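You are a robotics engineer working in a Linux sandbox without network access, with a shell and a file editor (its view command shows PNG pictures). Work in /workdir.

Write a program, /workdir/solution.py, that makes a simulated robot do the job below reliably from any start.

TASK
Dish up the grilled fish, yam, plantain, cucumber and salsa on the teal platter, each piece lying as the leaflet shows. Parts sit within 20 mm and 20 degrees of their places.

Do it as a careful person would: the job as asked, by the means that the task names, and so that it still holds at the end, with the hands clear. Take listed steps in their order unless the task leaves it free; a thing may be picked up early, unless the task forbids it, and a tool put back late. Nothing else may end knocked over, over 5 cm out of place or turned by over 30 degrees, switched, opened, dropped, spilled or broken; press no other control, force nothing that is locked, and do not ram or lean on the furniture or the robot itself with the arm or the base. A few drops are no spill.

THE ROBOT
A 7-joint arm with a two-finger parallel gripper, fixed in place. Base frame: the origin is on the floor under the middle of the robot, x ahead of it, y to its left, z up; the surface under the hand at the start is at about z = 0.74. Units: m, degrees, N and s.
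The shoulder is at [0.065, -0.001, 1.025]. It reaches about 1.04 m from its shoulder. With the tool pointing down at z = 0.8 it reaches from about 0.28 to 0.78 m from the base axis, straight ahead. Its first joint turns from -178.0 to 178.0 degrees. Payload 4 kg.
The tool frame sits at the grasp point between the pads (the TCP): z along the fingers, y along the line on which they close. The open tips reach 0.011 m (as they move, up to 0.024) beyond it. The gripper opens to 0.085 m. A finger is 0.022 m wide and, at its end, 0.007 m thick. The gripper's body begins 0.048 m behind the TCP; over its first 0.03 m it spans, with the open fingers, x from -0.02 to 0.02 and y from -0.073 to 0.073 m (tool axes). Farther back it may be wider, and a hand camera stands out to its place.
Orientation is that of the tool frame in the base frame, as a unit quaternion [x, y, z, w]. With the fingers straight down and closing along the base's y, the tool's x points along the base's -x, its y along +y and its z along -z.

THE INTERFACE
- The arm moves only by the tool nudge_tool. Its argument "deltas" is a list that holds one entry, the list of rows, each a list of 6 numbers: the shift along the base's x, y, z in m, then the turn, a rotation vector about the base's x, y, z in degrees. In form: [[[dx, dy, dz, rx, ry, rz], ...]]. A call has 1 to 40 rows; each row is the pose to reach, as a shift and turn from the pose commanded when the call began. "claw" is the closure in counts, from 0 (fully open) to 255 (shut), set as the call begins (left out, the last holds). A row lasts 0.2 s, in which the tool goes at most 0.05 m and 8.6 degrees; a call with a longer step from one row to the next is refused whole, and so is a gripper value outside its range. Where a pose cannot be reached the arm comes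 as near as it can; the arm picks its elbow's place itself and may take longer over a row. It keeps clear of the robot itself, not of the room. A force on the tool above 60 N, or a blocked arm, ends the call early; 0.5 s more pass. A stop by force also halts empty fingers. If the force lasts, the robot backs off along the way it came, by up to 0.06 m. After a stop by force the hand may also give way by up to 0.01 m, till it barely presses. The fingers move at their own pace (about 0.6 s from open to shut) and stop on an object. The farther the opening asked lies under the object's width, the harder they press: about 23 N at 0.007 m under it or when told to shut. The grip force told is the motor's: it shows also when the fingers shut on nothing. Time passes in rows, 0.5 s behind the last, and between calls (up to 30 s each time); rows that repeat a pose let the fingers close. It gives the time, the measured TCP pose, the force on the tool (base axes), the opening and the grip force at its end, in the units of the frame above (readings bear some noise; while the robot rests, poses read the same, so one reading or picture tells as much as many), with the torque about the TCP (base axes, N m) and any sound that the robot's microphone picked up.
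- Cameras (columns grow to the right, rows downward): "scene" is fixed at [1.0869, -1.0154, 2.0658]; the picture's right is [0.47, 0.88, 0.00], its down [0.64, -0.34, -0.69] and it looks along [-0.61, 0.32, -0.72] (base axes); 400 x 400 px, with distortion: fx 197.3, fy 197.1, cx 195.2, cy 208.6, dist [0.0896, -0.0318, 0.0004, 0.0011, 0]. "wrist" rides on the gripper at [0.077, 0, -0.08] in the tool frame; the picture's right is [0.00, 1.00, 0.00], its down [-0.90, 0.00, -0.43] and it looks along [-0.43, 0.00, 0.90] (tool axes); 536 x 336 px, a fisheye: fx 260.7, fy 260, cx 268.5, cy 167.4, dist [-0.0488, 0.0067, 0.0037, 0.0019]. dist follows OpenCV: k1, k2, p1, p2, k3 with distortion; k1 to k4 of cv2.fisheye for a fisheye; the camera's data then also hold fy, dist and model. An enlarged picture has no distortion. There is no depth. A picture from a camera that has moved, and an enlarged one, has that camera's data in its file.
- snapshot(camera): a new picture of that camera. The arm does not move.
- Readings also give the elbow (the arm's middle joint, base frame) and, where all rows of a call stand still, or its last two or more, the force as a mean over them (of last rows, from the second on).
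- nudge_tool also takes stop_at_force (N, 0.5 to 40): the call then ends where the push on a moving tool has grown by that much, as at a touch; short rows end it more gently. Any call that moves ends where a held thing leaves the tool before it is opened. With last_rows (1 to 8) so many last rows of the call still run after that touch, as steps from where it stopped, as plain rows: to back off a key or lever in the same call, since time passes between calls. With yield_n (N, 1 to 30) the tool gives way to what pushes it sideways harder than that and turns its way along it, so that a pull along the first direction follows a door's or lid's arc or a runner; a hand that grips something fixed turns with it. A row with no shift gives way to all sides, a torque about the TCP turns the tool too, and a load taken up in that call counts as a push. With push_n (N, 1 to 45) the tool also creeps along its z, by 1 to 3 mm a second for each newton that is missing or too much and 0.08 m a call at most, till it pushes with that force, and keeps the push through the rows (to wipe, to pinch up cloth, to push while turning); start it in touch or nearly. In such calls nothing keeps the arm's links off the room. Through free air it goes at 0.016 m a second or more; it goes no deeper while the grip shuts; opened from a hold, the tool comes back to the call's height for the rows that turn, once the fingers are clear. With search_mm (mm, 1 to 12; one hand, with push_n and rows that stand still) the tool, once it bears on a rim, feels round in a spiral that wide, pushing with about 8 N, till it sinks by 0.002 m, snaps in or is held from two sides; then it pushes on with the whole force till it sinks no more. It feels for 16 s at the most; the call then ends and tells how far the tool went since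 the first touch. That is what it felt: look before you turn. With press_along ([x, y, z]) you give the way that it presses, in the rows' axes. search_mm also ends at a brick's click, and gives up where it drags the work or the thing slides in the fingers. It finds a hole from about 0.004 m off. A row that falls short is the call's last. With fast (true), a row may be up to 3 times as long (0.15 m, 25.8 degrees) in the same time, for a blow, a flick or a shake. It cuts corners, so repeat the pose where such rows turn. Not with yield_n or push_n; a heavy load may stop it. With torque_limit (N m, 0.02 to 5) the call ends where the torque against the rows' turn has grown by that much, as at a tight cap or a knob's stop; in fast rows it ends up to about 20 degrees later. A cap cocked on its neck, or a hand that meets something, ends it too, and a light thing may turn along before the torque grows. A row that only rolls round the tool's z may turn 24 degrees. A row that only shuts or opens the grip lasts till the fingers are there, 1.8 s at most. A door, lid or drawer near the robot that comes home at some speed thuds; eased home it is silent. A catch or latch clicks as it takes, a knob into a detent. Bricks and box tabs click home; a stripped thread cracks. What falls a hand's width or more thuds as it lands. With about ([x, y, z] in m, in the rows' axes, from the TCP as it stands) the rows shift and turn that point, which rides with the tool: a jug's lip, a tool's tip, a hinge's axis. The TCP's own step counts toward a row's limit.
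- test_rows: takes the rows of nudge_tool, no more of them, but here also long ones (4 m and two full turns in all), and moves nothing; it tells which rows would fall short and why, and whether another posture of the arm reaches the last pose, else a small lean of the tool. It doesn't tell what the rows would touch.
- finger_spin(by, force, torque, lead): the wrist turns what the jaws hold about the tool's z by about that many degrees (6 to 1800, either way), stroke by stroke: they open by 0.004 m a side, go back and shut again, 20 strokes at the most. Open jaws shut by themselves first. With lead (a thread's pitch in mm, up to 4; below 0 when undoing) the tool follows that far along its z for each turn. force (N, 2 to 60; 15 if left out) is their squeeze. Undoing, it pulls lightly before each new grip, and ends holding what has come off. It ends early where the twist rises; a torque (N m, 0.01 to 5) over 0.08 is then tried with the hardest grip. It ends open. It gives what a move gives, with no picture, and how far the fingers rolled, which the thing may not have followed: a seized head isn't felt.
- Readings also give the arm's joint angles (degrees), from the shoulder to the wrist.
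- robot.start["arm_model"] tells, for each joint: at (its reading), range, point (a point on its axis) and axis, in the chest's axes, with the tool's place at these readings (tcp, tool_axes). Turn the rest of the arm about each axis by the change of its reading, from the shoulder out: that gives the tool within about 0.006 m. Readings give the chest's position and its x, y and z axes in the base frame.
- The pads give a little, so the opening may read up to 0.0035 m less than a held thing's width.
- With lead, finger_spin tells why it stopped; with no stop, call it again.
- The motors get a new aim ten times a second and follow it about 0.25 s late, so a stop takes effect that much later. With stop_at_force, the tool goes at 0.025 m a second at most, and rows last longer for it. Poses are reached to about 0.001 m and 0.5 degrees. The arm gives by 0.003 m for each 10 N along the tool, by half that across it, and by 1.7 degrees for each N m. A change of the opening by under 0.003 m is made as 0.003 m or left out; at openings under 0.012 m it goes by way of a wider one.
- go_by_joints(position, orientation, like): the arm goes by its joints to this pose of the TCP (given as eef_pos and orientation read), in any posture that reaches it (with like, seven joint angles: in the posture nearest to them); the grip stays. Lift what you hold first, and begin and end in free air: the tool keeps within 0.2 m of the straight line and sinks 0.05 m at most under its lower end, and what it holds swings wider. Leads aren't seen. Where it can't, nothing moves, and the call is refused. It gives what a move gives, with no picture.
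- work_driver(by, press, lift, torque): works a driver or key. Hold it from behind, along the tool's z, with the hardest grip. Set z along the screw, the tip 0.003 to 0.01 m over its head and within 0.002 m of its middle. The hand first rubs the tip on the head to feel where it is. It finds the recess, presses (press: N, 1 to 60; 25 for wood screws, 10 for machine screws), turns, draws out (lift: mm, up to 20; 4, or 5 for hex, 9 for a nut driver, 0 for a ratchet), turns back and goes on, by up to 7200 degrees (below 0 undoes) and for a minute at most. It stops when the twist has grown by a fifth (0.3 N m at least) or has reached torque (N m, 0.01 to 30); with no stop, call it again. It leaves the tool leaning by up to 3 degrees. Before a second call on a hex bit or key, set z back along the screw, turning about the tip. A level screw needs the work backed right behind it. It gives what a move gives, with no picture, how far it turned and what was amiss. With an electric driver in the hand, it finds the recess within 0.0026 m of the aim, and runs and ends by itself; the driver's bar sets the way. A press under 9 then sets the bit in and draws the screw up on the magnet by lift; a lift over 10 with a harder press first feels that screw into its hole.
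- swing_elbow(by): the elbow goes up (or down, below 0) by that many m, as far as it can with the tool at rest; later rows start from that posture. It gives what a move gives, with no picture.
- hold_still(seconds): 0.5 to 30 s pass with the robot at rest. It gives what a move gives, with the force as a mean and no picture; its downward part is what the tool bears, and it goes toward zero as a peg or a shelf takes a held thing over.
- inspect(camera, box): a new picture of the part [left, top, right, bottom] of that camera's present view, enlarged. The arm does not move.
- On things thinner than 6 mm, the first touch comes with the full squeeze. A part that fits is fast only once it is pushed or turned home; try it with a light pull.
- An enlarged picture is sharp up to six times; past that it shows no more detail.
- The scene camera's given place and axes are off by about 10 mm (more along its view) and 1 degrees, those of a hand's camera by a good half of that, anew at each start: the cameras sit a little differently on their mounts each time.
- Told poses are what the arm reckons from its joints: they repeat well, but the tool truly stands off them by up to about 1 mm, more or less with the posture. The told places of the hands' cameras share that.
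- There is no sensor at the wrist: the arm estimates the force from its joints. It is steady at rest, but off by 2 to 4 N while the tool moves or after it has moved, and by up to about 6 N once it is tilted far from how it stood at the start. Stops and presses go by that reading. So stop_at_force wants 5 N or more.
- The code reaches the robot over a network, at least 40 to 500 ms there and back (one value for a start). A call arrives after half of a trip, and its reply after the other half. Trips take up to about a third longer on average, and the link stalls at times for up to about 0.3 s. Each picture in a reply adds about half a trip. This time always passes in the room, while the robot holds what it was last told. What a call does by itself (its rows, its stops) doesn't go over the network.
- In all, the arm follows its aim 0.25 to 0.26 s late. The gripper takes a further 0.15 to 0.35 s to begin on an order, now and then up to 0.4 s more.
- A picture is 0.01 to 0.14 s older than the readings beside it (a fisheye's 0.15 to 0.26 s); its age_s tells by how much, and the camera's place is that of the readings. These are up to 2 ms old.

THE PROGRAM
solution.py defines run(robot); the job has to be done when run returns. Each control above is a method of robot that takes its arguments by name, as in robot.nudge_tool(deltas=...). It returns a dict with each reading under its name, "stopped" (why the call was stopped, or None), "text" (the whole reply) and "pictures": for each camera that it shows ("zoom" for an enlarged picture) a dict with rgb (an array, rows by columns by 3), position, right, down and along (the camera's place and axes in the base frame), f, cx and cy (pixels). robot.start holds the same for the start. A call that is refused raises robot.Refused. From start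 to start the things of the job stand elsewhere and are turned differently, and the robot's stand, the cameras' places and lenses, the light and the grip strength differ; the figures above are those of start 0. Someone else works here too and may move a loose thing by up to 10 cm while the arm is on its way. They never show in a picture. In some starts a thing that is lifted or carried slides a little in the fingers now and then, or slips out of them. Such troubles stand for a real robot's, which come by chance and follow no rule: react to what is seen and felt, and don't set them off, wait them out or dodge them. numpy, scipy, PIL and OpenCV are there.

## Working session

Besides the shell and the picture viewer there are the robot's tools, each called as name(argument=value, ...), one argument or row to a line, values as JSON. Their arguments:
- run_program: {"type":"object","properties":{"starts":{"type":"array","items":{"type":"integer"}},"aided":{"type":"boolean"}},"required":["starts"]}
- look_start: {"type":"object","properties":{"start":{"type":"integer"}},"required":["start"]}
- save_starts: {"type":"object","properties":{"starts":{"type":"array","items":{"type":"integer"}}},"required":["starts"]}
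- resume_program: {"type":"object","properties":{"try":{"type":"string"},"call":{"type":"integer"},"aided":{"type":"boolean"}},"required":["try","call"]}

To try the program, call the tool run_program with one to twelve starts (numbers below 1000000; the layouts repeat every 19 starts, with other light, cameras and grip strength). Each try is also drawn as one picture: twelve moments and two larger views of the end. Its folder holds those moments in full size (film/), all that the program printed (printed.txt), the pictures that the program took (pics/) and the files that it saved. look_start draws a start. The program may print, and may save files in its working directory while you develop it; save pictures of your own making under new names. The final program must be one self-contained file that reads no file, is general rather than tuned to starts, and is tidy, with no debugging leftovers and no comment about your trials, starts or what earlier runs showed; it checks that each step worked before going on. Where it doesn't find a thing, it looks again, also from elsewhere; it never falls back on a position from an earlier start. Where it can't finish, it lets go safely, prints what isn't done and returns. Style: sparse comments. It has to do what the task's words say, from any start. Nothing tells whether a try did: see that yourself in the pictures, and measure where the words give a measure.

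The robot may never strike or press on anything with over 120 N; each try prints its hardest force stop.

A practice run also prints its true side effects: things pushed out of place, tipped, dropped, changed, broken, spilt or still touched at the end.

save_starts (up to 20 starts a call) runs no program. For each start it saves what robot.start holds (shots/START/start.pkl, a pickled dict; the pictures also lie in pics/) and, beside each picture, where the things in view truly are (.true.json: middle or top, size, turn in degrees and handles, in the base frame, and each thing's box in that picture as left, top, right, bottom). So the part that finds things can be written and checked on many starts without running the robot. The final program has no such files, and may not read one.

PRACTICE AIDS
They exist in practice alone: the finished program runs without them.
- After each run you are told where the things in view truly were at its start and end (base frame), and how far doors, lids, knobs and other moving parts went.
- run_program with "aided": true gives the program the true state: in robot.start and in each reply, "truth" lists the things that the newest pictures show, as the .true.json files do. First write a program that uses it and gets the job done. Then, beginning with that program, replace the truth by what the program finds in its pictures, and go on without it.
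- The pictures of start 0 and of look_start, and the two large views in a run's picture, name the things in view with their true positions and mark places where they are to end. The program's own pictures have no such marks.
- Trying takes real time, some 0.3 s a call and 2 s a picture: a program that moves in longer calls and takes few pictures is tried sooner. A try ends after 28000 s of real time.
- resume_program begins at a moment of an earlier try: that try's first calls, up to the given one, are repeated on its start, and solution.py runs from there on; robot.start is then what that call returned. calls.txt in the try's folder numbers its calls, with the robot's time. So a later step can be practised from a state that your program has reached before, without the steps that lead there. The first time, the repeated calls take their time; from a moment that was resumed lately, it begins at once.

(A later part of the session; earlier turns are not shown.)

```bash
cd /workdir; cat src/f_job.py src/d_plan.py
```

```text
# ---------------------------------------------------------------- the job

class Cook:
    def __init__(self, robot):
        self.robot = robot
        self.arm = Arm(robot)
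        self.table = Table()
        self.hold = None
        self.taken_from = None
        self.expected = len(RECIPE)

    # Getting about and looking

    def travel(self, goal, opening=None, step=0.04):
        """Go to the goal; with a piece in the hand, stop above it."""
        way = route(self.arm.pose, goal, self.table.obstacles(), max(self.arm.opening, opening or 0), self.hold)
        if way is None:
            raise Setback("no clear way")
        self.arm.move(way if self.hold else way + [goal], 0.03 if self.hold else step, opening)

    def view(self):
        return View(self.robot.snapshot(camera="wrist")["pictures"]["wrist"], self.arm.reading, self.table.mount)

    def view_of(self, point, distance, heading=None, lean=24):
        heading = azimuth(point) if heading is None else heading
        hand = vantage((*point[:2], self.table.z + 0.02), distance, heading, lean, self.table.obstacles())
        if hand is None:
            raise Setback("no place to look from")
        self.travel(hand, None if self.hold else OPEN)
        return self.view()

    def look(self, point, distance, heading=None, lean=24):
        """Look at a place and bring the table up to date; gives the pieces seen."""
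        view = self.view_of(point, distance, heading, lean)
        if self.follow_dishes(view):
            view = self.view_of(point, distance, heading, lean)
        return self.table.update(view)

    def follow_dishes(self, view):
        """Find again each dish that this view misses; tells whether there was one."""
        missed = [kind for kind in self.table.dishes if self.table.shifted(kind, view)]
        for kind in missed:
            self.find_again(kind)
        return bool(missed)

    def find_again(self, kind):
        old = self.table.dishes[kind]
        for distance, turn, lean in ((0.4, 0, 24), (0.45, 50, 12), (0.45, -50, 12), (0.5, 0, 42)):
            view = self.view_of(old, distance, azimuth(old) + turn, lean)
            if self.table.locate(kind, [view]):
                if not self.hold:
                    self.table.update(view)
                return
        if kind == "platter":
            raise Setback("the platter isn't in sight")
        del self.table.dishes[kind]

    def overlook(self, angle):
        self.travel(np.r_[polar(0.49, angle), self.table.z + 0.4, angle, 31], OPEN)
        return self.view()

    def survey(self):
        table = self.table
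        self.arm.move([np.r_[self.arm.at[:2], table.z + 0.4, self.arm.pose[3:]]])
        first, views = azimuth(self.arm.at), []
        for turn in (0, -35, 35, -70, 70, -105, 105, -17, 17, -52, 52):
            views.append(self.overlook(np.clip(first + turn, -150, 150)))
            if table.locate("platter", views):
                break
        else:
            raise Setback("the platter isn't in sight")
        middle = azimuth(table.dishes["platter"])
        for turn in sorted((-36, 0, 40), key=lambda turn: abs(middle + turn - self.arm.heading)):
            views.append(self.overlook(middle + turn))
        self.take_in(views)
        marks = [piece.pose[:2] for piece in table.pieces if 0.35 < radius_of(piece.pose) < 0.7]
        if marks:
            crowd = max(marks, key=lambda mark: np.exp(-np.sum((marks - mark) ** 2, 1) / 0.02).sum())
            for turn, lean in ((-100, 0), (0, 18), (100, 0)):
                views.append(self.view_of(crowd, 0.24, azimuth(crowd) + turn, lean))
                table.update(views[-1])
                table.calibrate()
            self.take_in(views)
        self.find_again("platter")

    def take_in(self, views):
        """Build the table afresh from these views."""
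        table = self.table
        for view in views:
            view.aim(table.mount)
        for kind in DISHES:
            table.locate(kind, views)
        leaflet, score = find_leaflet(views, table.z, azimuth(table.dishes["platter"]))
        table.leaflet = leaflet if score > 0.45 else None
        table.pieces = []
        for view in views:
            table.update(view)
        table.calibrate()

    def search(self):
        """Look around, from near to far, till no piece is missing."""
        table = self.table
        middle = azimuth(table.dishes["platter"])
        places = [self.arm.at, *table.dishes.values()]
        places += [polar(radius, middle + turn) for turn in (25, 50, 75, 0, -25, -50) for radius in (0.4, 0.75)]
        for turn, lean in ((0, 24), (70, 6)):
            for place in places:
                if len(table.pieces) >= len(RECIPE) and all(table.count(kind) >= NEEDED[kind] for kind in FOOD):
                    break
                with suppress(Setback):
                    self.look(place, 0.33, azimuth(place) + turn, lean)
        self.expected = min(len(table.pieces), len(RECIPE))

    # Handling one piece

    def take(self, transfer):
        piece, hold, stance = transfer.piece, transfer.hold, transfer.take
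        piece.misses.append(stance.hand)
        self.travel(stance.hand + 0.035 * UP, stance.opening)
        if not self.arm.lower(stance.hand, 0.002):
            raise Setback(f"something lies under the fingers at the {piece.kind}")
        if not self.arm.grip(hold.width - FOOD[piece.kind].squeeze):
            self.arm.set_fingers(stance.opening)
            raise Setback(f"the fingers missed the {piece.kind}")
        self.hold = replace(hold, width=self.arm.opening + 0.001)
        self.taken_from = piece.pose
        self.table.pieces.remove(piece)

    def stance_to_leave(self, target):
        points = near(self.table.obstacles(), target, 0.09)
        stance = leaving(self.hold, target, self.table.base(target), points, self.arm.heading)
        if stance.hand is None:
            raise Setback(f"no room to put the {self.hold.kind} down")
        return stance

    def leave(self, where):
        """Carry the piece to the pose that where() gives, and put it down there."""
        for _ in range(3):
            self.travel(self.stance_to_leave(where()).hand)
            if not self.table.shifted("platter", self.view()):
                break
            self.find_again("platter")
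        stance = self.stance_to_leave(where())
        self.travel(stance.hand)
        if not self.arm.gripping:
            raise Setback(f"the {self.hold.kind} slipped out")
        if not self.arm.lower(stance.hand - 0.001 * UP, 0.008):
            raise Setback(f"something lies under the {self.hold.kind}")
        self.let_go(stance.opening)

    def let_go(self, opening):
        pose, _ = self.hold.under(self.arm.pose)
        self.arm.set_fingers(opening)
        self.table.pieces.append(Piece(self.hold.kind, pose))
        self.hold = None
        self.arm.move([self.arm.pose + 0.045 * UP], 0.025)

    def look_below(self, distance=0.22):
        heading, lean = self.arm.pose[3:]
        self.look(self.arm.at, distance, heading, np.clip(lean, 12, 30))

    def recover(self):
        """After a setback: put down what is held, lift the hand and see how things lie."""
        if self.hold and self.arm.gripping:
            with suppress(Setback):
                self.leave(lambda: self.taken_from)
        if self.hold and self.arm.gripping:
            self.arm.lower(np.r_[self.arm.at[:2], self.table.z + self.hold.depth, self.arm.pose[3:]], 0.002)
            self.let_go(self.hold.width + 0.008)
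        self.hold = None
        self.arm.move([self.arm.pose + max(self.table.z + 0.09 - self.arm.at[2], 0) * UP], 0.025)
        self.look_below(0.3)

    # The recipe

    def off_by(self, piece, place):
        """How far a piece is from a place, as a share of what is allowed."""
        slot, period = self.table.slot(place), FOOD[piece.kind].period
        turn = abs(wrap(piece.pose[2] - slot[2], period)) if period else 0
        return max(np.linalg.norm(piece.pose[:2] - slot[:2]) / 0.02, turn / 20)

    def lying_at(self, kind, place, share):
        return [piece for piece in self.table.pieces if piece.kind == kind and self.off_by(piece, place) < share]

    def spare(self, kind):
        placed = [piece for other, place in RECIPE if other == kind for piece in self.lying_at(kind, place, 0.8)]
        return [piece for piece in self.table.pieces if piece.kind == kind and piece not in placed]

    def target(self, kind, place, piece=None):
        """The place, shifted a little if a neighbour is too close; None if it is taken up."""
        slot = self.table.slot(place)
        points = near(self.table.obstacles(without=piece), slot, 0.1)
        for shift in sorted(patch(-0.006, 0.006, -0.006, 0.006, 0.002), key=np.linalg.norm):
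            if room_at(kind, slot + [*shift, 0], points) > 0.003:
                return slot + [*shift, 0]
        return None

    def next_transfer(self, kind, place, pieces):
        """The best step toward having one of these pieces at the place, and whether it gets it there."""
        table, slot = self.table, self.table.slot(place)
        best = Transfer(None, slot, np.inf)
        for piece in pieces:
            target = self.target(kind, place, piece)
            if target is not None:
                best = min(best, plan_transfer(table, piece, target, best.cost), key=lambda plan: plan.cost)
        if best.cost < 10:
            return best, True
        if all(self.target(kind, place, piece) is None for piece in pieces):
            blocker = min(table.pieces, key=lambda other: room_at(kind, slot, to_world(other.pose, FOOD[other.kind].outline))
                          + (other in pieces))
            options = [plan_parking(table, blocker, None)]
        else:
            options = [plan_parking(table, piece, slot, best.cost) for piece in ([best.piece] if best.hold else pieces)]
        chosen = min([best, *options], key=lambda plan: plan.cost)
        if chosen.hold is None:
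            raise Setback(f"no way to take the {kind}")
        return chosen, chosen is best

    def advance(self, kind, place):
        """Move one piece toward filling the place."""
        def choice():
            on_platter = [piece for piece in self.spare(kind) if self.off_by(piece, place) < 3]
            return self.lying_at(kind, place, 0.8) or on_platter or self.spare(kind)

        if len(self.table.pieces) < self.expected or not choice():
            self.search()
        if not choice():
            raise Setback(f"no {kind} in sight")
        transfer, _ = self.next_transfer(kind, place, choice())
        piece = transfer.piece
        if piece not in self.look(piece.pose, 0.19, transfer.take.hand[3], np.clip(transfer.hold.lean, 0, 30)):
            raise Setback(f"the {piece.kind} isn't where it was")
        if self.lying_at(kind, place, 0.35):
            return
        transfer, final = self.next_transfer(kind, place, [piece] if piece in choice() else choice())
        if transfer.piece is not piece:
            return
        self.take(transfer)
        if final:
            offset = to_local(self.table.dishes["platter"], transfer.target[:2])
            self.leave(lambda: self.table.slot((*offset, place[2])))
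        else:
            self.leave(lambda: transfer.target)
        self.look_below()

    def fill(self, kind, place):
        for attempt in range(8):
            if self.lying_at(kind, place, 0.4 if attempt < 3 else 0.7):
                return
            try:
                self.advance(kind, place)
            except Setback as setback:
                print("Trying again:", setback)
                with suppress(Setback):
                    self.recover()

    def undone(self):
        return [(kind, place) for kind, place in RECIPE if not self.lying_at(kind, place, 0.7)]

    def dish_up(self):
        for _ in range(3):
            for kind, place in self.undone():
                self.fill(kind, place)
            self.find_again("platter")
            if not self.undone():
                return

    def withdraw(self):
        if self.hold:
            self.recover()
        self.overlook(azimuth(self.arm.at))


def run(robot):
    cook = Cook(robot)
    try:
        cook.survey()
        cook.dish_up()
    except (Setback, robot.Refused) as trouble:
        print("Stopped:", trouble)
    with suppress(Setback, robot.Refused):
        cook.withdraw()
    missing = Counter(kind for kind, _ in (cook.undone() if "platter" in cook.table.dishes else RECIPE))
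    if missing:
        print("Not done:", ", ".join(f"{count} x {kind}" for kind, count in missing.items()), "not in place")
    else:
        print("All pieces lie on the platter as the leaflet shows.")

# ---------------------------------------------------------------- planning
# A hand pose is (x, y, z, heading, lean): the heading is the way to the camera's side,
# and with a positive lean the fingers point that way.

SHOULDER = np.array([0.06, 0.0, 1.025])
UPPER_ARM, FOREARM, WRIST_TO_TCP = 0.4208, 0.3143, 0.3095
CAMERA_AT, CAMERA_ALONG = np.array([0.077, 0.0, -0.08]), np.array([-0.43, 0.0, 0.90])
OPEN = 0.0853
UP = np.array([0.0, 0.0, 1.0, 0.0, 0.0])


def azimuth(point):
    return np.degrees(np.arctan2(point[1], point[0] - SHOULDER[0]))


def radius_of(point):
    return np.linalg.norm(point[:2] - SHOULDER[:2])


def polar(radius, angle):
    return SHOULDER[:2] + radius * unit(angle)


def hand_axes(hand):
    (x, y), (c, s) = unit(hand[3]), unit(hand[4])
    return np.array([[c * x, y, s * x], [c * y, -x, s * y], [s, 0, -c]])


def leeway(hand):
    """How far within the arm's limits a pose is: 0 at a limit, 1 or more at ease."""
    fingers = hand_axes(hand)[:, 2]
    wrist = hand[:3] - WRIST_TO_TCP * fingers
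    distance, out = np.linalg.norm(wrist - SHOULDER), radius_of(wrist)
    droop = np.clip((distance ** 2 + FOREARM ** 2 - UPPER_ARM ** 2) / (2 * distance * FOREARM), -1, 1)
    pitch = np.arctan2(wrist[2] - SHOULDER[2], out) - np.arccos(droop)
    forearm = np.append(np.cos(pitch) * unit(azimuth(wrist)), np.sin(pitch))
    bend = np.degrees(np.arccos(np.clip(forearm @ fingers, -1, 1)))
    return min((0.728 - distance) / 0.04, (distance - 0.265) / 0.06, (out - 0.15) / 0.08,
               (115 - bend) / 20, (172 - abs(hand[3] - azimuth(wrist))) / 60)


def gap(local, boxes):
    """Least distance from the points to the boxes (x0, y0, z0, x1, y1, z1), mirrored in y."""
    if len(local) == 0:
        return np.inf
    local = np.column_stack([local[:, 0], np.abs(local[:, 1]), local[:, 2]])
    beyond = np.maximum(boxes[:, None, :3] - local, local - boxes[:, None, 3:])
    return (np.linalg.norm(np.maximum(beyond, 0), axis=2) + np.minimum(beyond.max(2), 0)).min()


def clearance(points, hand, opening, stroke=0.0):
    """Least distance of the points from the hand, whose fingers each close by the stroke."""
    tip, half = tip_reach(opening - 2 * stroke), opening / 2
    boxes = np.array([
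        [-0.011, half - stroke, tip - 0.04, 0.011, half + 0.007, tip],
        [-0.0075, half, tip - 0.04, 0.0075, half + 0.0145, tip - 0.006],
        [-0.02, -1, -0.08, 0.02, half + 0.033, tip - 0.038],
        [-0.02, -1, -0.08, 0.02, 0.073, -0.048],
        [-0.05, -1, -0.36, 0.05, 0.05, -0.078],
        [0.02, -1, -0.14, 0.105, 0.05, -0.055],
    ])
    local = (points - hand[:3]) @ hand_axes(hand)
    return gap(local[(np.abs(local[:, :2]) < [0.13, 0.1]).all(1)], boxes)


def near(points, centre, radius):
    """The points that a hand over the centre could meet; it may lean out farther higher up."""
    return points[np.linalg.norm(points[:, :2] - centre[:2], axis=1) < radius + 2 * (points[:, 2] - TABLE_Z)]


@dataclass
class Hold:
    """How a piece sits in the hand."""
    kind: str
    pose: np.ndarray       # under the TCP, with x along the heading
    depth: float           # from the TCP down to its foot
    lean: float
    width: float
    cost: float

    def hand_for(self, pose, base):
        heading = azimuth(pose) + wrap(pose[2] - self.pose[2] - azimuth(pose))
        return np.array([*(pose[:2] - turned(self.pose[:2], heading)), base + self.depth, heading, self.lean])

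    def under(self, hand):
        """The piece's pose and the height of its foot."""
        return np.r_[hand[:2] + turned(self.pose[:2], hand[3]), hand[3] + self.pose[2]], hand[2] - self.depth

    def clearance(self, points, hand):
        pose, foot = self.under(hand)
        shape = FOOD[self.kind]
        length, width = shape.outline.max(0)
        local = np.c_[to_local(pose, points[:, :2]), points[:, 2] - foot]
        return gap(local, np.array([[-length, -1, 0, length, width, shape.height]]))


def holds(kind):
    """The ways to hold a piece, the best first. Each choice comes with its cost."""
    shape = FOOD[kind]
    turns = {"fish": [(0, 0), (180, 0)],
             "plantain": [(0, 0), (90, 5), (75, 6), (105, 6), (60, 8), (120, 8)]}.get(kind, [(0, 0)])
    rises = {"salsa": [(0, 0)], "fish": [(0, 0), (0.002, 0.8)]}.get(
        kind, [(0, 0), (0.002, 0.8), (0.0045, 3), (0.007, 6.5)])
    shifts = [(0, 0)] if kind in ("salsa", "fish") else [(0, 0), (0.005, 2), (-0.005, 2)]
    found = []
    for (turn, awkward), (rise, shallow), (shift, lopsided), lean in product(turns, rises, shifts, range(-24, 49, 6)):
        width = shape.width if turn % 180 == 0 else np.ptp(turned(shape.outline, turn)[:, 1])
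        tip, (c, s) = tip_reach(width), unit(abs(lean))
        # Put the middle of the pad, at the height where it meets the piece, on the grip point.
        meets = max(shape.edge_z - shape.tip_z - rise - 0.003, 0.006)
        back = meets * s / c
        middle = (min(meets * c / max(s, 1e-6), 0.022 / c - back) - back) / 2
        ahead = shift + np.sign(lean) * (tip * s - 0.011 * c + middle)
        pose = np.r_[[ahead, 0] - turned([shape.grip_x, 0], turn), turn]
        cost = awkward + shallow + lopsided + (lean / 14 if lean > 0 else -lean / 9) * (2 if turn % 180 else 1)
        found.append(Hold(kind, pose, shape.tip_z + rise + tip * c + 0.011 * s, lean, width, cost))
    return sorted(found, key=lambda hold: hold.cost)


@dataclass
class Stance:
    hand: np.ndarray
    opening: float
    cost: float


NO_STANCE = Stance(None, OPEN, np.inf)


def risk(room):
    return 20 * np.exp(-room / 0.002)


def stances(hold, pose, base, heading=None):
    """The hand poses within reach that put the held piece at this pose, each with its effort."""
    for turn in np.arange(0, 360, FOOD[hold.kind].period or 10):
        hand = hold.hand_for(pose + [0, 0, turn], base)
        ease = min(leeway(hand), leeway(hand + 0.05 * UP))
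        twist = abs(hand[3] - (azimuth(hand) if heading is None else heading))
        if ease > 0.2:
            yield hand, 2 * max(0, 1 - ease) ** 2 + twist / 200


def taking(hold, piece, base, points):
    best = NO_STANCE
    for hand, effort in stances(hold, piece.pose, base):
        effort += sum(5 * np.exp(-np.sum(((hand - miss)[2:] / [0.004, 15, 9]) ** 2)) for miss in piece.misses)
        for play in (0.01, 0.007, 0.005, 0.0035):
            if effort + risk(play) < best.cost:
                opening = min(hold.width + 2 * play, OPEN)
                room = clearance(points, hand, opening, play)
                if room > 0.0005 and effort + risk(play) + risk(room) < best.cost:
                    best = Stance(hand, opening, effort + risk(play) + risk(room))
    return best


def leaving(hold, target, base, points, heading=None):
    best = NO_STANCE
    for hand, effort in stances(hold, target, base, heading):
        room = clearance(points, hand, hold.width) if effort < best.cost else 0
        for play in (0.005, 0.003) if room > 0.001 else ():
            opening = min(hold.width + 2 * play, OPEN)
            cost = effort + risk(room) + 0.2 * (risk(play) + risk(clearance(points, hand, opening, play)))
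            if cost < best.cost:
                best = Stance(hand, opening, cost)
    return best


@dataclass
class Transfer:
    piece: Piece
    target: np.ndarray
    cost: float
    hold: Hold = None
    take: Stance = None


def plan_transfer(table, piece, target, limit=np.inf):
    """The hold that serves best both to take the piece and to leave it at the target."""
    points = table.obstacles(without=piece)
    here, there = near(points, piece.pose, 0.09), near(points, target, 0.09)
    best = Transfer(piece, target, limit)
    for hold in holds(piece.kind):
        if hold.cost > best.cost:
            break
        take = taking(hold, piece, table.base(piece.pose), here)
        if hold.cost + take.cost < best.cost:
            cost = hold.cost + take.cost + leaving(hold, target, table.base(target), there).cost
            if cost < best.cost:
                best = Transfer(piece, target, cost, hold, take)
    return best


def plan_parking(table, piece, target, limit=np.inf):
    """A transfer to a free spot on a tray, from which the piece can go on to the target, if it has one."""
    points = table.obstacles(without=piece)
    spots = []
    for kind, pose in table.dishes.items():
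        length, width = DISHES[kind].outline.max(0) - 0.03
        for place, turn in product(patch(-length, length, -width, width, 0.0165), (0, 90, 180, 270)):
            spot = np.r_[to_world(pose, place), pose[2] + turn]
            if turn < (FOOD[piece.kind].period or 1) and (kind != "platter" or len(table.dishes) == 1):
                room = room_at(piece.kind, spot, near(points, spot, 0.1))
                if room > 0.008:
                    spots.append((abs(radius_of(spot) - 0.55) / 10 - min(room, 0.03), spot))
    best = Transfer(piece, target, limit)
    for _, spot in sorted(spots, key=lambda item: item[0])[:8]:
        first = plan_transfer(table, piece, spot, best.cost - 3)
        if first.hold and target is not None:
            others = replace(table, pieces=[other for other in table.pieces if other is not piece])
            first.cost += plan_transfer(others, Piece(piece.kind, spot), target, best.cost).cost
        if first.hold and first.cost + 2 < best.cost:
            best = replace(first, cost=first.cost + 2)
    return best


def room_at(kind, pose, points):
    """The gap, seen from above, between a piece at this pose and the points."""
    local = to_local(pose, points[:, :2])
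    outline = FOOD[kind].outline
    local = local[(np.abs(local) < outline.max(0) + 0.03).all(1)]
    if len(local) == 0:
        return 0.03
    offsets = local[:, None] - outline
    distances = np.linalg.norm(offsets, axis=2)
    nearest = distances.argmin(1)
    side = (offsets[np.arange(len(local)), nearest] * normals(outline)[nearest]).sum(1)
    return (distances.min(1) * np.sign(side)).min()


def steps_between(start, end, shift, turn):
    return max(np.linalg.norm(end[:3] - start[:3]) / shift, np.linalg.norm(end[3:] - start[3:]) / turn)


def route(start, goal, points, opening, hold=None):
    """Corners of the lowest clear way from start to a pose at or straight above the goal."""
    def clear(a, b):
        for hand in np.linspace(a, b, int(steps_between(a, b, 0.012, 6)) + 2):
            if leeway(hand) < 0 or clearance(points, hand, opening) < 0.008:
                return False
            if hold and hold.clearance(near(points, hand, 0.1), hand) < 0.014:
                return False
        return True

    lowest = min(start[2], goal[2]) if hold is None else max(start[2], goal[2]) + 0.015
    for level in lowest + np.array([0, 0.008, 0.016, 0.025, 0.04, 0.07, 0.12, 0.2, 0.3]):
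        first, last = (end + max(level - end[2], 0) * UP for end in (start, goal))
        if not clear(first, first) or not clear(last, last):
            continue
        middle = (first + last) / 2
        chord, arc = radius_of(middle), (radius_of(first) + radius_of(last)) / 2
        if clear(first, last):
            return [first, last]
        for radius in (arc, chord - 0.05, chord - 0.1, chord - 0.18, arc + 0.08):
            via = np.r_[polar(radius, (azimuth(first) + azimuth(last)) / 2), middle[2:]]
            if clear(first, via) and clear(via, last):
                return [first, via, last]
    return None


def vantage(point, distance, heading, lean, points):
    """A clear pose, near this heading and lean, from which the camera sees the point above the fingers."""
    wishes = product(azimuth(point) + np.arange(-150, 151, 10), range(-12, 61, 6), (1, 1.25, 0.8))
    wishes = [(heading, lean, 1), *wishes]
    sight = CAMERA_ALONG + [0.06, 0, 0.03]
    for turn, tilt, scale in sorted(wishes, key=lambda wish: abs(wish[0] - heading) / 4 + abs(wish[1] - lean)
                                    + 80 * abs(wish[2] - 1)):
        hand = np.array([*point, turn, tilt])
        hand[:3] -= hand_axes(hand) @ (CAMERA_AT + scale * distance * sight)
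        if leeway(hand) > 0.2 and clearance(points, hand, OPEN) > 0.015:
            return hand
    return None
```

```bash
cd /workdir; cat src/b_vision.py
```

```text
# ---------------------------------------------------------------- seeing

def tip_reach(opening):
    """How far the fingertips stand beyond the TCP."""
    return np.sqrt(0.057 ** 2 - (opening / 2 - 0.005) ** 2) - 0.032


def sample(image, pixels):
    flat = pixels.reshape(-1, pixels.shape[-2], 2).astype(np.float32)
    found = cv2.remap(image, flat, None, cv2.INTER_LINEAR)
    return found.reshape(pixels.shape[:-1] + image.shape[2:])


class View:
    """A picture of the hand's camera. The mount corrects its told place: shift and turn."""

    def __init__(self, picture, reading, mount):
        self.picture = picture
        self.rgb = np.ascontiguousarray(picture["rgb"][..., :3])
        self.tool_at = np.array(reading["eef_pos"])
        self.tool_axes = Rotation.from_quat(reading["orientation"]).as_matrix()
        self.opening = reading["gripper_width"]
        self.aim(mount)

    def aim(self, mount):
        told = np.array([self.picture[axis] for axis in ("right", "down", "along")])
        self.origin = self.picture["position"] + mount[:3] @ told
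        self.axes = Rotation.from_rotvec(mount[3:6]).as_matrix() @ told

    def grain(self, z):
        """Size of a pixel at this height under the camera."""
        return abs(self.origin[2] - z) / self.picture["f"]

    def project(self, points):
        lens = self.picture
        ray = (points - self.origin) @ self.axes.T
        across = np.hypot(ray[..., 0], ray[..., 1]) + 1e-12
        angle = np.minimum(np.arctan2(across, ray[..., 2]), 1.4)
        bent = angle * np.polyval([*lens["dist"][::-1], 1], angle ** 2) / across
        return ray[..., :2] * bent[..., None] * [lens["f"], lens["fy"]] + [lens["cx"], lens["cy"]]

    def sees(self, points, pixels=None):
        """Which points lie in the picture and not behind the gripper."""
        pixels = self.project(points) if pixels is None else pixels
        rows, columns = self.rgb.shape[:2]
        x, y = pixels[..., 0] - columns / 2, pixels[..., 1] - rows / 2
        seen = (np.hypot(x, y) < columns / 2 - 8) & (np.abs(y) < rows / 2 - 3)
        eye = (self.origin - self.tool_at) @ self.tool_axes
        ray = (points - self.origin) @ self.tool_axes
        for face in (0.013, 0.007, 0.0, -0.006, -0.012):
            scale = (face - eye[0]) / np.minimum(ray[..., 0], -1e-6)
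            side = np.abs(eye[1] + scale * ray[..., 1]) - self.opening / 2
            behind = tip_reach(self.opening) - eye[2] - scale * ray[..., 2]
            finger = (behind > -0.003) & (side > -0.003) & (side < 0.013 + 0.4 * behind)
            seen &= ~(finger | (behind > 0.045))
        return seen


class Plan:
    """A square of a level plane as a view shows it, from straight above."""

    def __init__(self, view, centre, half, z, cell):
        steps = np.arange(-round(half / cell), round(half / cell) + 1) * cell
        self.corner, self.cell = np.asarray(centre[:2]) + steps[0], cell
        points = at_height(np.stack(np.meshgrid(steps, steps), -1) + centre[:2], z)
        pixels = view.project(points)
        self.seen = view.sees(points, pixels)
        self.grain = view.grain(z)
        blur = max(0.4, 0.45 * cell / self.grain)
        self.rgb = sample(cv2.GaussianBlur(view.rgb.astype(np.float32), (0, 0), blur), pixels)

    def cells(self, points):
        return (points - self.corner) / self.cell

    def edges(self, lightness, faint):
        """Edge strength (0 to 1) times the doubled direction, as two channels."""
        spread = max(0.0009, 0.55 * self.grain)
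        lab = cv2.cvtColor(self.rgb / 255, cv2.COLOR_RGB2Lab) * np.float32([lightness, 1, 1])
        lab = cv2.GaussianBlur(lab, (0, 0), spread / self.cell) * (spread / self.cell / 8)
        gx, gy = cv2.Sobel(lab, -1, 1, 0), cv2.Sobel(lab, -1, 0, 1)
        xx, yy, xy = (gx * gx).sum(2), (gy * gy).sum(2), (gx * gy).sum(2)
        strength = np.sqrt(xx + yy) + 1e-6
        crest = np.maximum(strength - 0.8 * cv2.GaussianBlur(strength, (0, 0), 0.003 / self.cell), 0)
        crest *= cv2.erode(self.seen.astype(np.uint8), np.ones((3, 3)))
        return np.dstack([xx - yy, 2 * xy]) * (crest / (crest + faint) / strength ** 2)[..., None]


def tints(rgb):
    """Redness, yellowness and brightness."""
    logs = np.log(rgb + 8)
    return logs[..., 0] - logs[..., 1], logs[..., 1] - logs[..., 2], rgb.max(-1)


def doubled(directions):
    x, y = directions[..., 0], directions[..., 1]
    return np.stack([x * x - y * y, 2 * x * y], -1)


def fit_outline(view, kind, pose, base, spans):
    """Lay a shape that stands at height base onto the edges near pose.

    Gives the pose, how well the edges follow it (0 to 1) and the share of it that is in view.
    """
    shape, pose = SHAPES[kind], np.array(pose, float)
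    z = base + shape.edge_z
    size = np.linalg.norm(shape.outline, axis=1).max()
    dish = kind in DISHES
    plan = Plan(view, pose, size + 1.5 * spans[0] + 0.02, z, 0.0015 if dish else 0.001)
    edges = plan.edges(0, 0.5) if dish else plan.edges(0.6, 0.3)
    points, outward = shape.outline, normals(shape.outline)
    shift = np.zeros_like(points)
    if kind == "salsa":
        points, outward = np.vstack([points, 0.87 * points]), np.vstack([outward, outward])
        shift = np.zeros_like(points)
    elif kind in ("plantain", "yam"):
        # The foot shows on the side that faces the camera.
        toward = (view.origin[:2] - pose[:2]) * (shape.edge_z - 0.001) / (view.origin[2] - base)
        near = turned(outward, pose[2]) @ toward > 0.3 * np.linalg.norm(toward)
        points, outward = np.vstack([points, points[near]]), np.vstack([outward, outward[near]])
        shift = np.vstack([shift, np.tile(toward, (near.sum(), 1))])
    seen = view.sees(at_height(to_world(pose, points) + shift, z))
    if seen.mean() < 0.1:
        return pose, 0.0, seen.mean()
    points, outward, shift = points[seen], outward[seen], shift[seen]
    grid = np.linspace(-1, 1, 9)
    moves = np.stack(np.meshgrid(grid, grid), -1).reshape(-1, 2)
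    first = pose.copy()
    for span in spans:
        trials = []
        for turn in grid * np.degrees(span / size) if shape.period else [0.0]:
            places = pose[:2] + span * moves
            cells = plan.cells(turned(points, pose[2] + turn) + shift + places[:, None])
            match = (sample(edges, cells) * doubled(turned(outward, pose[2] + turn))).sum(-1).mean(-1)
            merit = match - 2 * np.linalg.norm(places - first[:2], axis=1) * dish
            best = np.argmax(merit)
            trials.append((merit[best], match[best], *places[best], pose[2] + turn))
        _, score, *pose = max(trials)
        pose = np.array(pose)
    if kind == "salsa":
        centre, contrast = fit_circle(view, pose, POT_RIM_RADIUS, z, 0.004)
        if contrast > 0.4:
            pose[:2] = centre
    return pose, score, seen.mean()


def end_for_end(fish):
    """The pose of a fish with its body in the same place and its head at the other end."""
    return np.r_[to_world(fish, [-0.035, 0]), fish[2] + 180]


def colour_of(view, kind, pose, base):
    """Median tints within a piece."""
    shape = FOOD[kind]
    within = np.vstack([shape.outline * share for share in (0.25, 0.45, 0.65)])
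    points = at_height(to_world(pose, within), base + shape.edge_z)
    return np.median(tints(np.float32(sample(view.rgb, view.project(points)[None])[0])), axis=1)


def could_be(kind, red, yellow, bright):
    glare = bright > 222
    if kind == "fish":
        return (red > 0.15 - 0.1 * glare) & (red < 0.65) & (yellow > 0.2 - 0.12 * glare) & (bright > 45)
    if kind == "salsa":
        return (red > 0.25 - 0.15 * glare) & (bright > 70)
    if kind == "cucumber":
        return (red < 0.07) & (yellow - red > 0.02 - 0.04 * glare) & (bright > 100)
    if kind == "plantain":
        return (red < 0.6) & (yellow > 0.25 - 0.19 * glare) & (bright > 100)
    return (red > -0.1) & (red < 0.18) & (yellow > 0.04 - 0.05 * glare) & (yellow < 0.48) & (bright > 110)


def stamp(points, values, radius):
    """A correlation kernel with these values at these cells."""
    kernel = np.zeros((2 * radius + 1, 2 * radius + 1), np.float32)
    cells = np.round(points).astype(int) + radius
    np.add.at(kernel, (cells[:, 1], cells[:, 0]), values)
    return kernel


def correlate(image, kernel):
    return cv2.filter2D(np.float32(image), -1, kernel, borderType=cv2.BORDER_CONSTANT)


def candidates(view, kind, centre, half, base):
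    """Rough poses at which edges and colour suggest a piece of this kind."""
    shape = FOOD[kind]
    cell = 0.003 if kind == "fish" else 0.002
    plan = Plan(view, centre, half, base + shape.edge_z, cell)
    edges = plan.edges(0.6, 0.3)
    colour = could_be(kind, *tints(plan.rgb)) & plan.seen
    colour = cv2.blur(np.float32(colour), (round(0.02 / cell),) * 2) > 0.45
    radius = int(np.linalg.norm(shape.outline, axis=1).max() / cell) + 2
    yaws = np.arange(0, shape.period or 1, 6 if kind == "fish" else 15)
    scores = []
    for yaw in yaws:
        cells = turned(shape.outline, yaw) / cell
        weights = doubled(turned(normals(shape.outline), yaw)) / len(cells)
        scores.append(sum(correlate(edges[..., i], stamp(cells, weights[:, i], radius)) for i in (0, 1)))
    best = np.max(scores, 0) * colour
    peaks = np.argwhere((best == cv2.dilate(best, np.ones((11, 11)))) & (best > 0.2))
    peaks = sorted(map(tuple, peaks), key=lambda peak: -best[peak])[:14]
    return [np.r_[plan.corner + cell * np.array(peak[::-1]), yaws[np.argmax([s[peak] for s in scores])]]
            for peak in peaks]


def dish_colour(kind, red, yellow, bright):
    if kind == "platter":
        return (red < 0.03) & (yellow < 0.17) & (bright < 175)
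    if kind == "white tray":
        return (red < 0.12) & (yellow < 0.19) & (bright > 125)
    return red - yellow > 0.1


def mosaic(views, z, tests):
    """Join the views into a map of each colour test: 1 where it holds, -1 where not, 0 unseen."""
    centre = np.mean([view.origin for view in views], axis=0)
    plans = [Plan(view, centre, 0.8, z, 0.004) for view in views]
    count = np.maximum(np.sum([plan.seen for plan in plans], 0), 1)
    colours = [tints(plan.rgb) for plan in plans]
    maps = [sum(plan.seen * (2.0 * test(*colour) - 1) for plan, colour in zip(plans, colours)) / count
            for test in tests]
    return plans[0], maps


def best_pose(plan, parts, yaws):
    """The pose at which the parts (map, points, weight) score most, and that score."""
    radius = int(max(np.linalg.norm(points, axis=1).max() for _, points, _ in parts) / plan.cell) + 2
    found = []
    for yaw in yaws:
        score = sum(correlate(image, stamp(turned(points, yaw) / plan.cell, weight / len(points), radius))
                    for image, points, weight in parts)
        _, top, _, cell = cv2.minMaxLoc(score)
        found.append((top, *(plan.corner + plan.cell * np.array(cell)), yaw))
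    score, *pose = max(found)
    return np.array(pose), score


def find_dish(views, kind, table_z):
    shape = DISHES[kind]
    plan, (colour,) = mosaic(views, table_z + shape.edge_z, [lambda *tint: dish_colour(kind, *tint)])
    outward = normals(shape.outline)
    within = np.vstack([shape.outline - depth * outward for depth in (0.004, 0.01, 0.02, 0.04)])
    around = np.vstack([shape.outline + depth * outward for depth in (0.005, 0.011)])
    return best_pose(plan, [(colour, within, 0.55), (colour, around, -0.45)], np.arange(0, 180, 3))


def patch(x0, x1, y0, y1, spacing=0.005):
    grid = np.meshgrid(np.arange(x0, x1 + 1e-6, spacing), np.arange(y0, y1 + 1e-6, spacing))
    return np.stack(grid, -1).reshape(-1, 2)


def find_leaflet(views, table_z, behind):
    """Look for its pale foot and the two dark pictures over it; it faces away from behind."""
    plan, (grey, dark) = mosaic(views, table_z + 0.006, [lambda red, yellow, _: red + yellow < 0.36,
                                                        lambda _, __, bright: bright < 85])
    half = LEAFLET_HALF
    ends = np.vstack([patch(-half - 0.03, -half - 0.01, 0, 0.015), patch(half + 0.01, half + 0.03, 0, 0.015)])
    pictures = np.vstack([patch(-0.15, -0.04, 0.04, 0.1), patch(0.05, 0.15, 0.03, 0.11)])
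    margins = np.vstack([patch(-half, half, 0.003, 0.008), patch(-0.005, 0.015, 0.01, 0.1)])
    parts = [(grey, patch(-half, half, 0.004, 0.02), 0.2), (grey, patch(-half, half, -0.02, -0.008), -0.2),
             (grey, ends, -0.1), (dark, pictures, 0.3), (dark, margins, -0.2)]
    return best_pose(plan, parts, behind - 90 + np.arange(-60, 61, 2))


def fit_circle(view, centre, radius, z, span):
    """The centre, near this one, around which a thin bright or dark circle stands out most, and how much."""
    centres = centre[:2] + patch(-span, span, -span, span, 0.0005)
    circles = unit(np.arange(0, 360, 6)) * (radius + np.array([-0.004, 0, 0.004]))[:, None, None]
    seen = view.sees(at_height(centre[:2] + circles, z)).all(0)
    if seen.mean() < 0.4:
        return centre[:2], 0.0
    points = at_height(centres[:, None, None] + circles[:, seen], z)
    inner, middle, outer = np.log(sample(np.float32(view.rgb[..., 1]), view.project(points)) + 8).swapaxes(0, 1)
    ridge = np.minimum(middle - inner, middle - outer)
    furrow = np.minimum(inner - middle, outer - middle)
    contrast = np.maximum(np.tanh(3 * ridge).mean(-1), np.tanh(3 * furrow).mean(-1))
    return centres[np.argmax(contrast)], contrast.max()
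```

```bash
cd /workdir; cat src/c_table.py; cat tmp/debug.py tmp/build.sh
```

```text
# ---------------------------------------------------------------- what is known of the table

@dataclass(eq=False)
class Piece:
    kind: str
    pose: np.ndarray
    grain: float = np.inf  # size of a pixel in the view that gave the pose
    sightings: list = field(default_factory=list)
    misses: list = field(default_factory=list)  # hand poses that failed to take it

    def covers(self, point, margin):
        return inside(FOOD[self.kind].outline, to_local(self.pose, point[:2])) > -margin


@dataclass
class Table:
    z: float = TABLE_Z
    mount: np.ndarray = field(default_factory=lambda: np.zeros(6))
    dishes: dict = field(default_factory=dict)
    leaflet: np.ndarray = None
    pieces: list = field(default_factory=list)

    def base(self, point):
        """Height of what a piece at this point lies on."""
        return self.z + max([0] + [DISHES[kind].floor for kind, pose in self.dishes.items()
                                   if inside(DISHES[kind].outline, to_local(pose, point[:2])) > 0])

    def count(self, kind):
        return sum(piece.kind == kind for piece in self.pieces)

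    def slot(self, place):
        platter = self.dishes["platter"]
        return np.r_[to_world(platter, place[:2]), platter[2] + place[2]]

    def obstacles(self, without=None):
        """Points on everything that stands up from the table."""
        clouds = [np.zeros((0, 3))]
        for piece in self.pieces:
            if piece is not without:
                shape, base = FOOD[piece.kind], self.base(piece.pose)
                for share, z in ((1, shape.edge_z / 2), (1, shape.edge_z), (0.8, shape.height), (0.4, shape.height)):
                    clouds.append(at_height(to_world(piece.pose, share * shape.outline), base + z))
        for kind, pose in self.dishes.items():
            shape = DISHES[kind]
            halfway = (shape.height + shape.floor) / 2
            for inset, z in ((0, halfway), (0, shape.height), (0.004, shape.height), (0.004 + shape.wall / 2, halfway)):
                clouds.append(at_height(to_world(pose, shape.outline - inset * normals(shape.outline)), self.z + z))
        if self.leaflet is not None:
            half, margin = LEAFLET_HALF + 0.012, 0.01
            top = patch(-half, half, -margin, LEAFLET_DEPTH + margin, 0.012)
            heights = np.minimum(LEAFLET_SLOPE * (top[:, 1] + margin), LEAFLET_HEIGHT) + margin
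            clouds.append(at_height(to_world(self.leaflet, top), self.z + heights))
            ends = np.abs(top[:, 0]) > half - 0.01
            for share in np.arange(0.1, 1, 0.1):
                clouds.append(at_height(to_world(self.leaflet, top[ends]), self.z + share * heights[ends]))
        return np.vstack(clouds)

    def locate(self, kind, views):
        """Find a dish anew in these views; tells whether it was found."""
        rough, score = find_dish(views, kind, self.z)
        fits = [(fit_outline(view, kind, rough, self.z, (0.018, 0.005, 0.0015)), view) for view in views]
        (pose, edges, share), view = max(fits, key=lambda fit: fit[0][1] * fit[0][2] ** 2)
        if score < 0.4 or edges < 0.25 or share < 0.5:
            return False
        if kind == "platter":
            floor = self.z + DISHES[kind].floor
            this, other = [fit_circle(view, to_world(pose, side * np.array(RING)), RING_RADIUS, floor, 0.008)[1]
                           for side in (1, -1)]
            if abs(this - other) < 0.12:
                return False
            pose[2] += 180 * (other > this)
        self.dishes[kind] = pose
        return True

    def shifted(self, kind, view):
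        """Whether the view shows that the dish is no longer where it was."""
        _, edges, share = fit_outline(view, kind, self.dishes[kind], self.z, (0.002,))
        return share > 0.3 and edges < 0.15

    def in_sight(self, view, kind, pose):
        z = self.base(pose) + FOOD[kind].edge_z
        ray = np.linspace(view.origin, (*pose[:2], z), 40)
        if np.linalg.norm(pose[:2] - view.origin[:2]) > 1.1 * (view.origin[2] - z):
            return False
        if self.leaflet is not None:
            x, y = to_local(self.leaflet, ray[:, :2]).T
            top = self.z + np.minimum(LEAFLET_SLOPE * (y + 0.01), LEAFLET_HEIGHT + 0.01)
            if np.any((np.abs(x) < LEAFLET_HALF + 0.015) & (y < LEAFLET_DEPTH) & (ray[:, 2] < top)):
                return False
        return view.sees(at_height(to_world(pose, FOOD[kind].outline), z)).mean() > 0.85

    def detect(self, view):
        """The pieces that this view shows. Those already known need less evidence."""
        found = []
        for kind, shape in FOOD.items():
            new = candidates(view, kind, view.origin, 1.3 * (view.origin[2] - self.z), self.z + 0.004)
            known = [piece.pose for piece in self.pieces if piece.kind == kind]
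            for seed, credit in [(pose, 0) for pose in new] + [(pose, 0.12) for pose in known]:
                if not self.in_sight(view, kind, seed):
                    continue
                base = self.base(seed)
                pose, score, _ = fit_outline(view, kind, seed, base, (0.008, 0.003, 0.001))
                if score + credit < shape.least or not could_be(kind, *colour_of(view, kind, pose, base)):
                    continue
                if kind != "fish" or score > fit_outline(view, kind, end_for_end(pose), base, (0.008, 0.002))[1]:
                    found.append((score - shape.least, Piece(kind, pose, view.grain(base))))
        kept = []
        for _, piece in sorted(found, key=lambda item: -item[0]):
            if not any(piece.covers(other.pose, 0.006) or other.covers(piece.pose, 0.006) for other in kept):
                kept.append(piece)
        return kept

    def update(self, view):
        """Bring the pieces in line with a view; gives those that it shows."""
        shown = []
        for seen in self.detect(view):
            same = [piece for piece in self.pieces if piece.kind == seen.kind and piece not in shown
                    and np.linalg.norm(piece.pose[:2] - seen.pose[:2]) < 0.024]
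            piece = same[0] if same else seen
            if seen.grain < 1.3 * piece.grain or np.linalg.norm(piece.pose[:2] - seen.pose[:2]) > 0.004:
                piece.pose, piece.grain = seen.pose, seen.grain
            z = self.base(seen.pose) + FOOD[seen.kind].edge_z
            piece.sightings.append((view, view.project(at_height(seen.pose[:2], z))))
            shown.append(piece)
        self.pieces = shown + [piece for piece in self.pieces if piece not in shown
                               and not self.in_sight(view, piece.kind, piece.pose)
                               and not any(other.covers(piece.pose, 0.003) for other in shown)]
        return shown

    def calibrate(self):
        """Find the camera's mount and the table's height at which all sightings of each piece agree."""
        marks = [piece for piece in self.pieces if len(piece.sightings) > 1]
        views = list({id(view): view for piece in marks for view, _ in piece.sightings}.values())
        heights = np.array([self.base(piece.pose) - self.z + FOOD[piece.kind].edge_z for piece in marks])
        scale = np.array([0.005, 0.005, 0.01, 0.01, 0.01, 0.01, 0.001])

        def misfit(values):
            for view in views:
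                view.aim(values[:6] * scale[:6])
            points = at_height(values[7:].reshape(-1, 2) / 1000, TABLE_Z + values[6] * scale[6] + heights)
            errors = [view.project(point) - pixel for point, piece in zip(points, marks)
                      for view, pixel in piece.sightings]
            return np.r_[0.5 * values[:7], np.ravel(errors)]

        guess = np.r_[np.r_[self.mount, self.z - TABLE_Z] / scale, 1000 * np.ravel([p.pose[:2] for p in marks])]
        values = least_squares(misfit, guess, loss="soft_l1", f_scale=0.7, max_nfev=25).x
        misfit(values)
        self.mount, self.z = values[:6] * scale[:6], TABLE_Z + values[6] * scale[6]
        for piece, place in zip(marks, values[7:].reshape(-1, 2)):
            piece.pose[:2] = place / 1000


# ---- debug harness
import time as _time
np.set_printoptions(precision=4, suppress=True, linewidth=200)
_KIND={'grilled fish':'fish','salsa pot':'salsa','cucumber slice':'cucumber','plantain slice':'plantain','yam slice':'yam','teal platter':'platter','white tray':'white tray','red tray':'red tray'}
import builtins as _b
_OUT=[]; _SET=[]
def print(*a):
    t=' '.join(map(str,a)); _OUT.append(t)
    if t.startswith(('Trying','Stopped','Not done','All pieces')): _SET.append('[%d] '%len(_LOG)+t.replace('Trying again: ','')[:90])
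_LOG=[]; _S={'truth':[]}
def _wrap(cls,name,after=None,before=None):
    f=getattr(cls,name)
    def g(self,*a,**k):
        b=before(self,*a,**k) if before else None
        r=f(self,*a,**k)
        if after: after(self,r,b,*a,**k)
        return r
    setattr(cls,name,g)
def _view(self):
    r=self.robot.snapshot(camera='wrist'); _S['truth']=r.get('truth') or []
    v=View(r['pictures']['wrist'],self.arm.reading,self.table.mount); v.n=len(_LOG)
    _LOG.append(dict(pic=r['pictures']['wrist'],p=self.arm.at,q=self.arm.reading['orientation'],w=self.arm.opening,truth=r.get('truth'),mount=self.table.mount,hold=self.hold and self.hold.under(self.arm.pose)+(self.hold.kind,),dishes=dict(self.table.dishes),leaflet=self.table.leaflet,z=self.table.z,tag=''))
    v.truth=_S['truth']; return v
Cook.view=_view
def _err(kind,pose,truth):
    T=[t for t in truth if _KIND.get(t['name'])==kind]
    if not T: return '?'
    t=min(T,key=lambda t:np.linalg.norm(pose[:2]-t['centre'][:2])); per=SHAPES[kind].period
    return '%.0f'%(np.linalg.norm(pose[:2]-t['centre'][:2])*1e3)+('/%.0f'%wrap(pose[2]-t['yaw'],360 if kind=='platter' else per) if per else '')
_wrap(Table,'update',lambda s,r,b,v:print(' view',v.n,'n=%d'%len(s.pieces),' '.join(p.kind[0]+_err(p.kind,p.pose,v.truth) for p in r),*(['GONE']+[p.kind+str(p.pose) for p in b if p not in s.pieces] if any(p not in s.pieces for p in b) else [])),lambda s,v:list(s.pieces))
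_wrap(Table,'calibrate',lambda s,r,b:print(' cal',s.mount*1e3,'%.4f'%s.z))
_wrap(Table,'locate',lambda s,r,b,k,vs:print(' locate',k,r,s.dishes.get(k),r and _err(k,s.dishes[k],sum((v.truth for v in vs),[]))))
def _shift(s,r,b,k,v):
    _,e,sh=fit_outline(v,k,s.dishes[k],s.z,(0.002,))
    if r or (sh>.2 and e<.3): print(' dish',k,v.n,'%.2f %.2f'%(e,sh),r)
_wrap(Table,'shifted',_shift)
_wrap(Cook,'take',lambda s,r,b,t:print(' held w%.4f F%.1f'%(s.arm.opening,s.arm.reading['gripper_force'])),lambda s,t:print('TAKE t=%.0f'%s.arm.reading['time'],t.piece.kind,t.piece.pose,'cost %.1f'%t.cost,'hold',t.hold.pose,t.hold.lean,'%.1f'%t.hold.cost,'hand',t.take.hand,'open %.4f'%t.take.opening))
_wrap(Arm,'lower',lambda s,r,b,g,a:print(' lower',r,(s.at-g[:3])*1e3,bool(s.reading['stopped'])))
def _send(s,r,b,p,**k):
    if not r and not k.get('stop_at_force'): print(' SHORT',s.pose,p[-1],s.reading['joint angles'],s.reading['stopped'])
_wrap(Arm,'send',_send)
def _dropinfo(s,r,b,o): pass
_wrap(Cook,'let_go',None,lambda s,o:print(' letgo F%.1f w%.4f'%(s.arm.reading['gripper_force'],s.arm.opening),s.arm.pose))
_wrap(Cook,'search',None,lambda s:(print('SEARCH',len(s.table.pieces),s.expected),_SET.append('[%d] search'%len(_LOG))))
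_NOM=[(k,(p[0],{'fish':np.sign(p[1])*.0335,'plantain':-.094,'yam':.092}.get(k,p[1]),p[2])) for k,p in RECIPE]
def _score(truth):
    P=[t for t in truth if t['name']=='teal platter']
    if not P: return 'no truth'
    pl=np.r_[P[0]['centre'][:2],P[0]['yaw']]; out=[]
    for k,p in _NOM:
        T=[t for t in truth if _KIND.get(t['name'])==k]
        if not T: out.append(k[0]+'?'); continue
        t=min(T,key=lambda t:np.linalg.norm(to_local(pl,t['centre'][:2])-p[:2])); per=FOOD[k].period
        out.append(k[0]+'%.0f'%(1e3*np.linalg.norm(to_local(pl,t['centre'][:2])-p[:2]))+('/%.0f'%wrap(t['yaw']-pl[2]-p[2],per) if per else '')+('T%d'%t['tilt'] if t.get('tilt',0)>3 else ''))
    return ' '.join(out)
_run=run
def run(robot):
    import pickle,traceback
    C=[]; init=Cook.__init__
    def i(self,r): init(self,r); C.append(self)
    Cook.__init__=i; t0=_time.process_time()
    try: _run(robot)
    except Exception: _b.print(traceback.format_exc()[-900:])
    Cook.__init__=init
    pickle.dump(dict(log=_LOG),open('log.pkl','wb')); open('dbg.txt','w').write('\n'.join(_OUT)+'\n')
    _b.print('\n'.join(_SET)); _b.print('cpu %.0f'%(_time.process_time()-t0),'takes',sum(o.startswith('TAKE') for o in _OUT),'TRUE',_score(_S['truth']))
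#!/bin/sh
cd /workdir; cat src/[a-z]_*.py > solution.py
[ "$1" = final ] || cat tmp/debug.py >> solution.py
python -m pyflakes solution.py 2>/dev/null; python -c "import solution"; rm -rf __pycache__; wc -l solution.py
```

```bash
cd /workdir; cat tmp/exp_head.py | head -80; echo ------; cat tmp/exp.py; ls runs | tail -30
```

```text
class Rig:
    def __init__(s,robot,name='grilled fish',kind='fish',which=0,lean=0):
        s.robot=robot; s.arm=arm=Arm(robot); s.name=name; s.hold=[h for h in holds(kind) if h.lean==lean][0]
        T=sorted({tuple(t['centre']):t for t in robot.start['truth'] if t['name']==name}.values(),key=lambda t:radius_of(np.array(t['centre'])))
        s.pose=np.r_[T[which]['centre'][:2],T[which]['yaw']]; h=s.hold.hand_for(s.pose,.744)
        arm.move([np.r_[polar(.5,azimuth(arm.at)),.95,arm.pose[3:]],np.r_[polar(.5,azimuth(h)),.95,h[3:]],h+.07*UP,h+.04*UP],opening=.068); arm.move([h],.01)
    def st(s,o):
        arm=s.arm; t=arm.reading['time']; arm.set_fingers(o/1000); r=arm.reading
        return round(arm.opening*1e3,1),r['gripper_force'],round(r['time']-t,1)
    def centre(s):
        T=[t for t in s.robot.snapshot(camera='wrist')['truth'] if t['name']==s.name]
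        t=min(T,key=lambda t:np.linalg.norm(s.pose[:2]-t['centre'][:2]))
        if np.linalg.norm(s.pose[:2]-t['centre'][:2])>.0025:
            s.pose=np.r_[t['centre'][:2],t['yaw']]; s.st(64); s.arm.move([s.hold.hand_for(s.pose,.744)],.01)
        s.arm.reading=s.robot.hold_still(seconds=.5)

def series(robot,which,ask,start,n,prev=None):
    if prev: prev.arm.move([prev.arm.pose+.08*UP]); robot.start={**prev.arm.reading,'truth':robot.start['truth']}
    g=Rig(robot,which=which,lean=(6,18)[which]); R=[]; bad=0
    for i in range(n):
        R.append(g.st(ask)); g.st(start)
        bad+=R[-1][0]+R[-1][1]/2.4<53.2
        if bad>=2: break
    A=np.array(R); W=A[:,0]+A[:,1]/2.4
    print('ask',ask,'n',len(R),'first',R[:2],'W',W[::max(1,len(W)//6)].round(1),'long',int((A[:,2]>1.75).sum()),'last',R[-3:])
    return g
------
def run(robot):
    import pickle
    rng=np.random.default_rng(1); arm=Arm(robot); D=[]
    def go(c,n=1):
        t=arm.reading['time']; arm.reading=r=robot.nudge_tool(deltas=[[[0.0]*6]*n],claw=int(c)); return r['gripper_width']*1e3
    h=arm.pose
    for i in range(60):
        go((0,255,int(rng.integers(120,240)))[i%3]); s=int(rng.integers(45,62)); a=go(s); c=int(rng.integers(91,96)); dry=[]; st=[a]
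        while len(dry)<2 or dry[-2]-dry[-1]<.5:
            dry.append(go(c)); st.append(go(s)); c+=1
        c-=1; rep=[]
        for j in range(3):
            if j==1: arm.move([h+.035*UP*(i%2)],.01)
            rep.append(go(c)); st.append(go(s))
        far=[]
        for cc in (c-16,c-15): far.append(go(cc)); go(s)
        D.append((i%3,s,c,dry,rep,st,far))
    pickle.dump(D,open('D.pkl','wb'))
019_start18
020_start18
021_start18
022_start0
022_start18
023_start0
023_start18
024_start1
024_start18
025_start0
025_start1
025_start18
025_start2
026_start18
027_start18
028_start18
029_start18
030_start18
031_start18
032_start18
033_start0
033_start1
033_start18
033_start2
034_start18
035_start0
035_start18
036_start0
036_start18
037_start18
```

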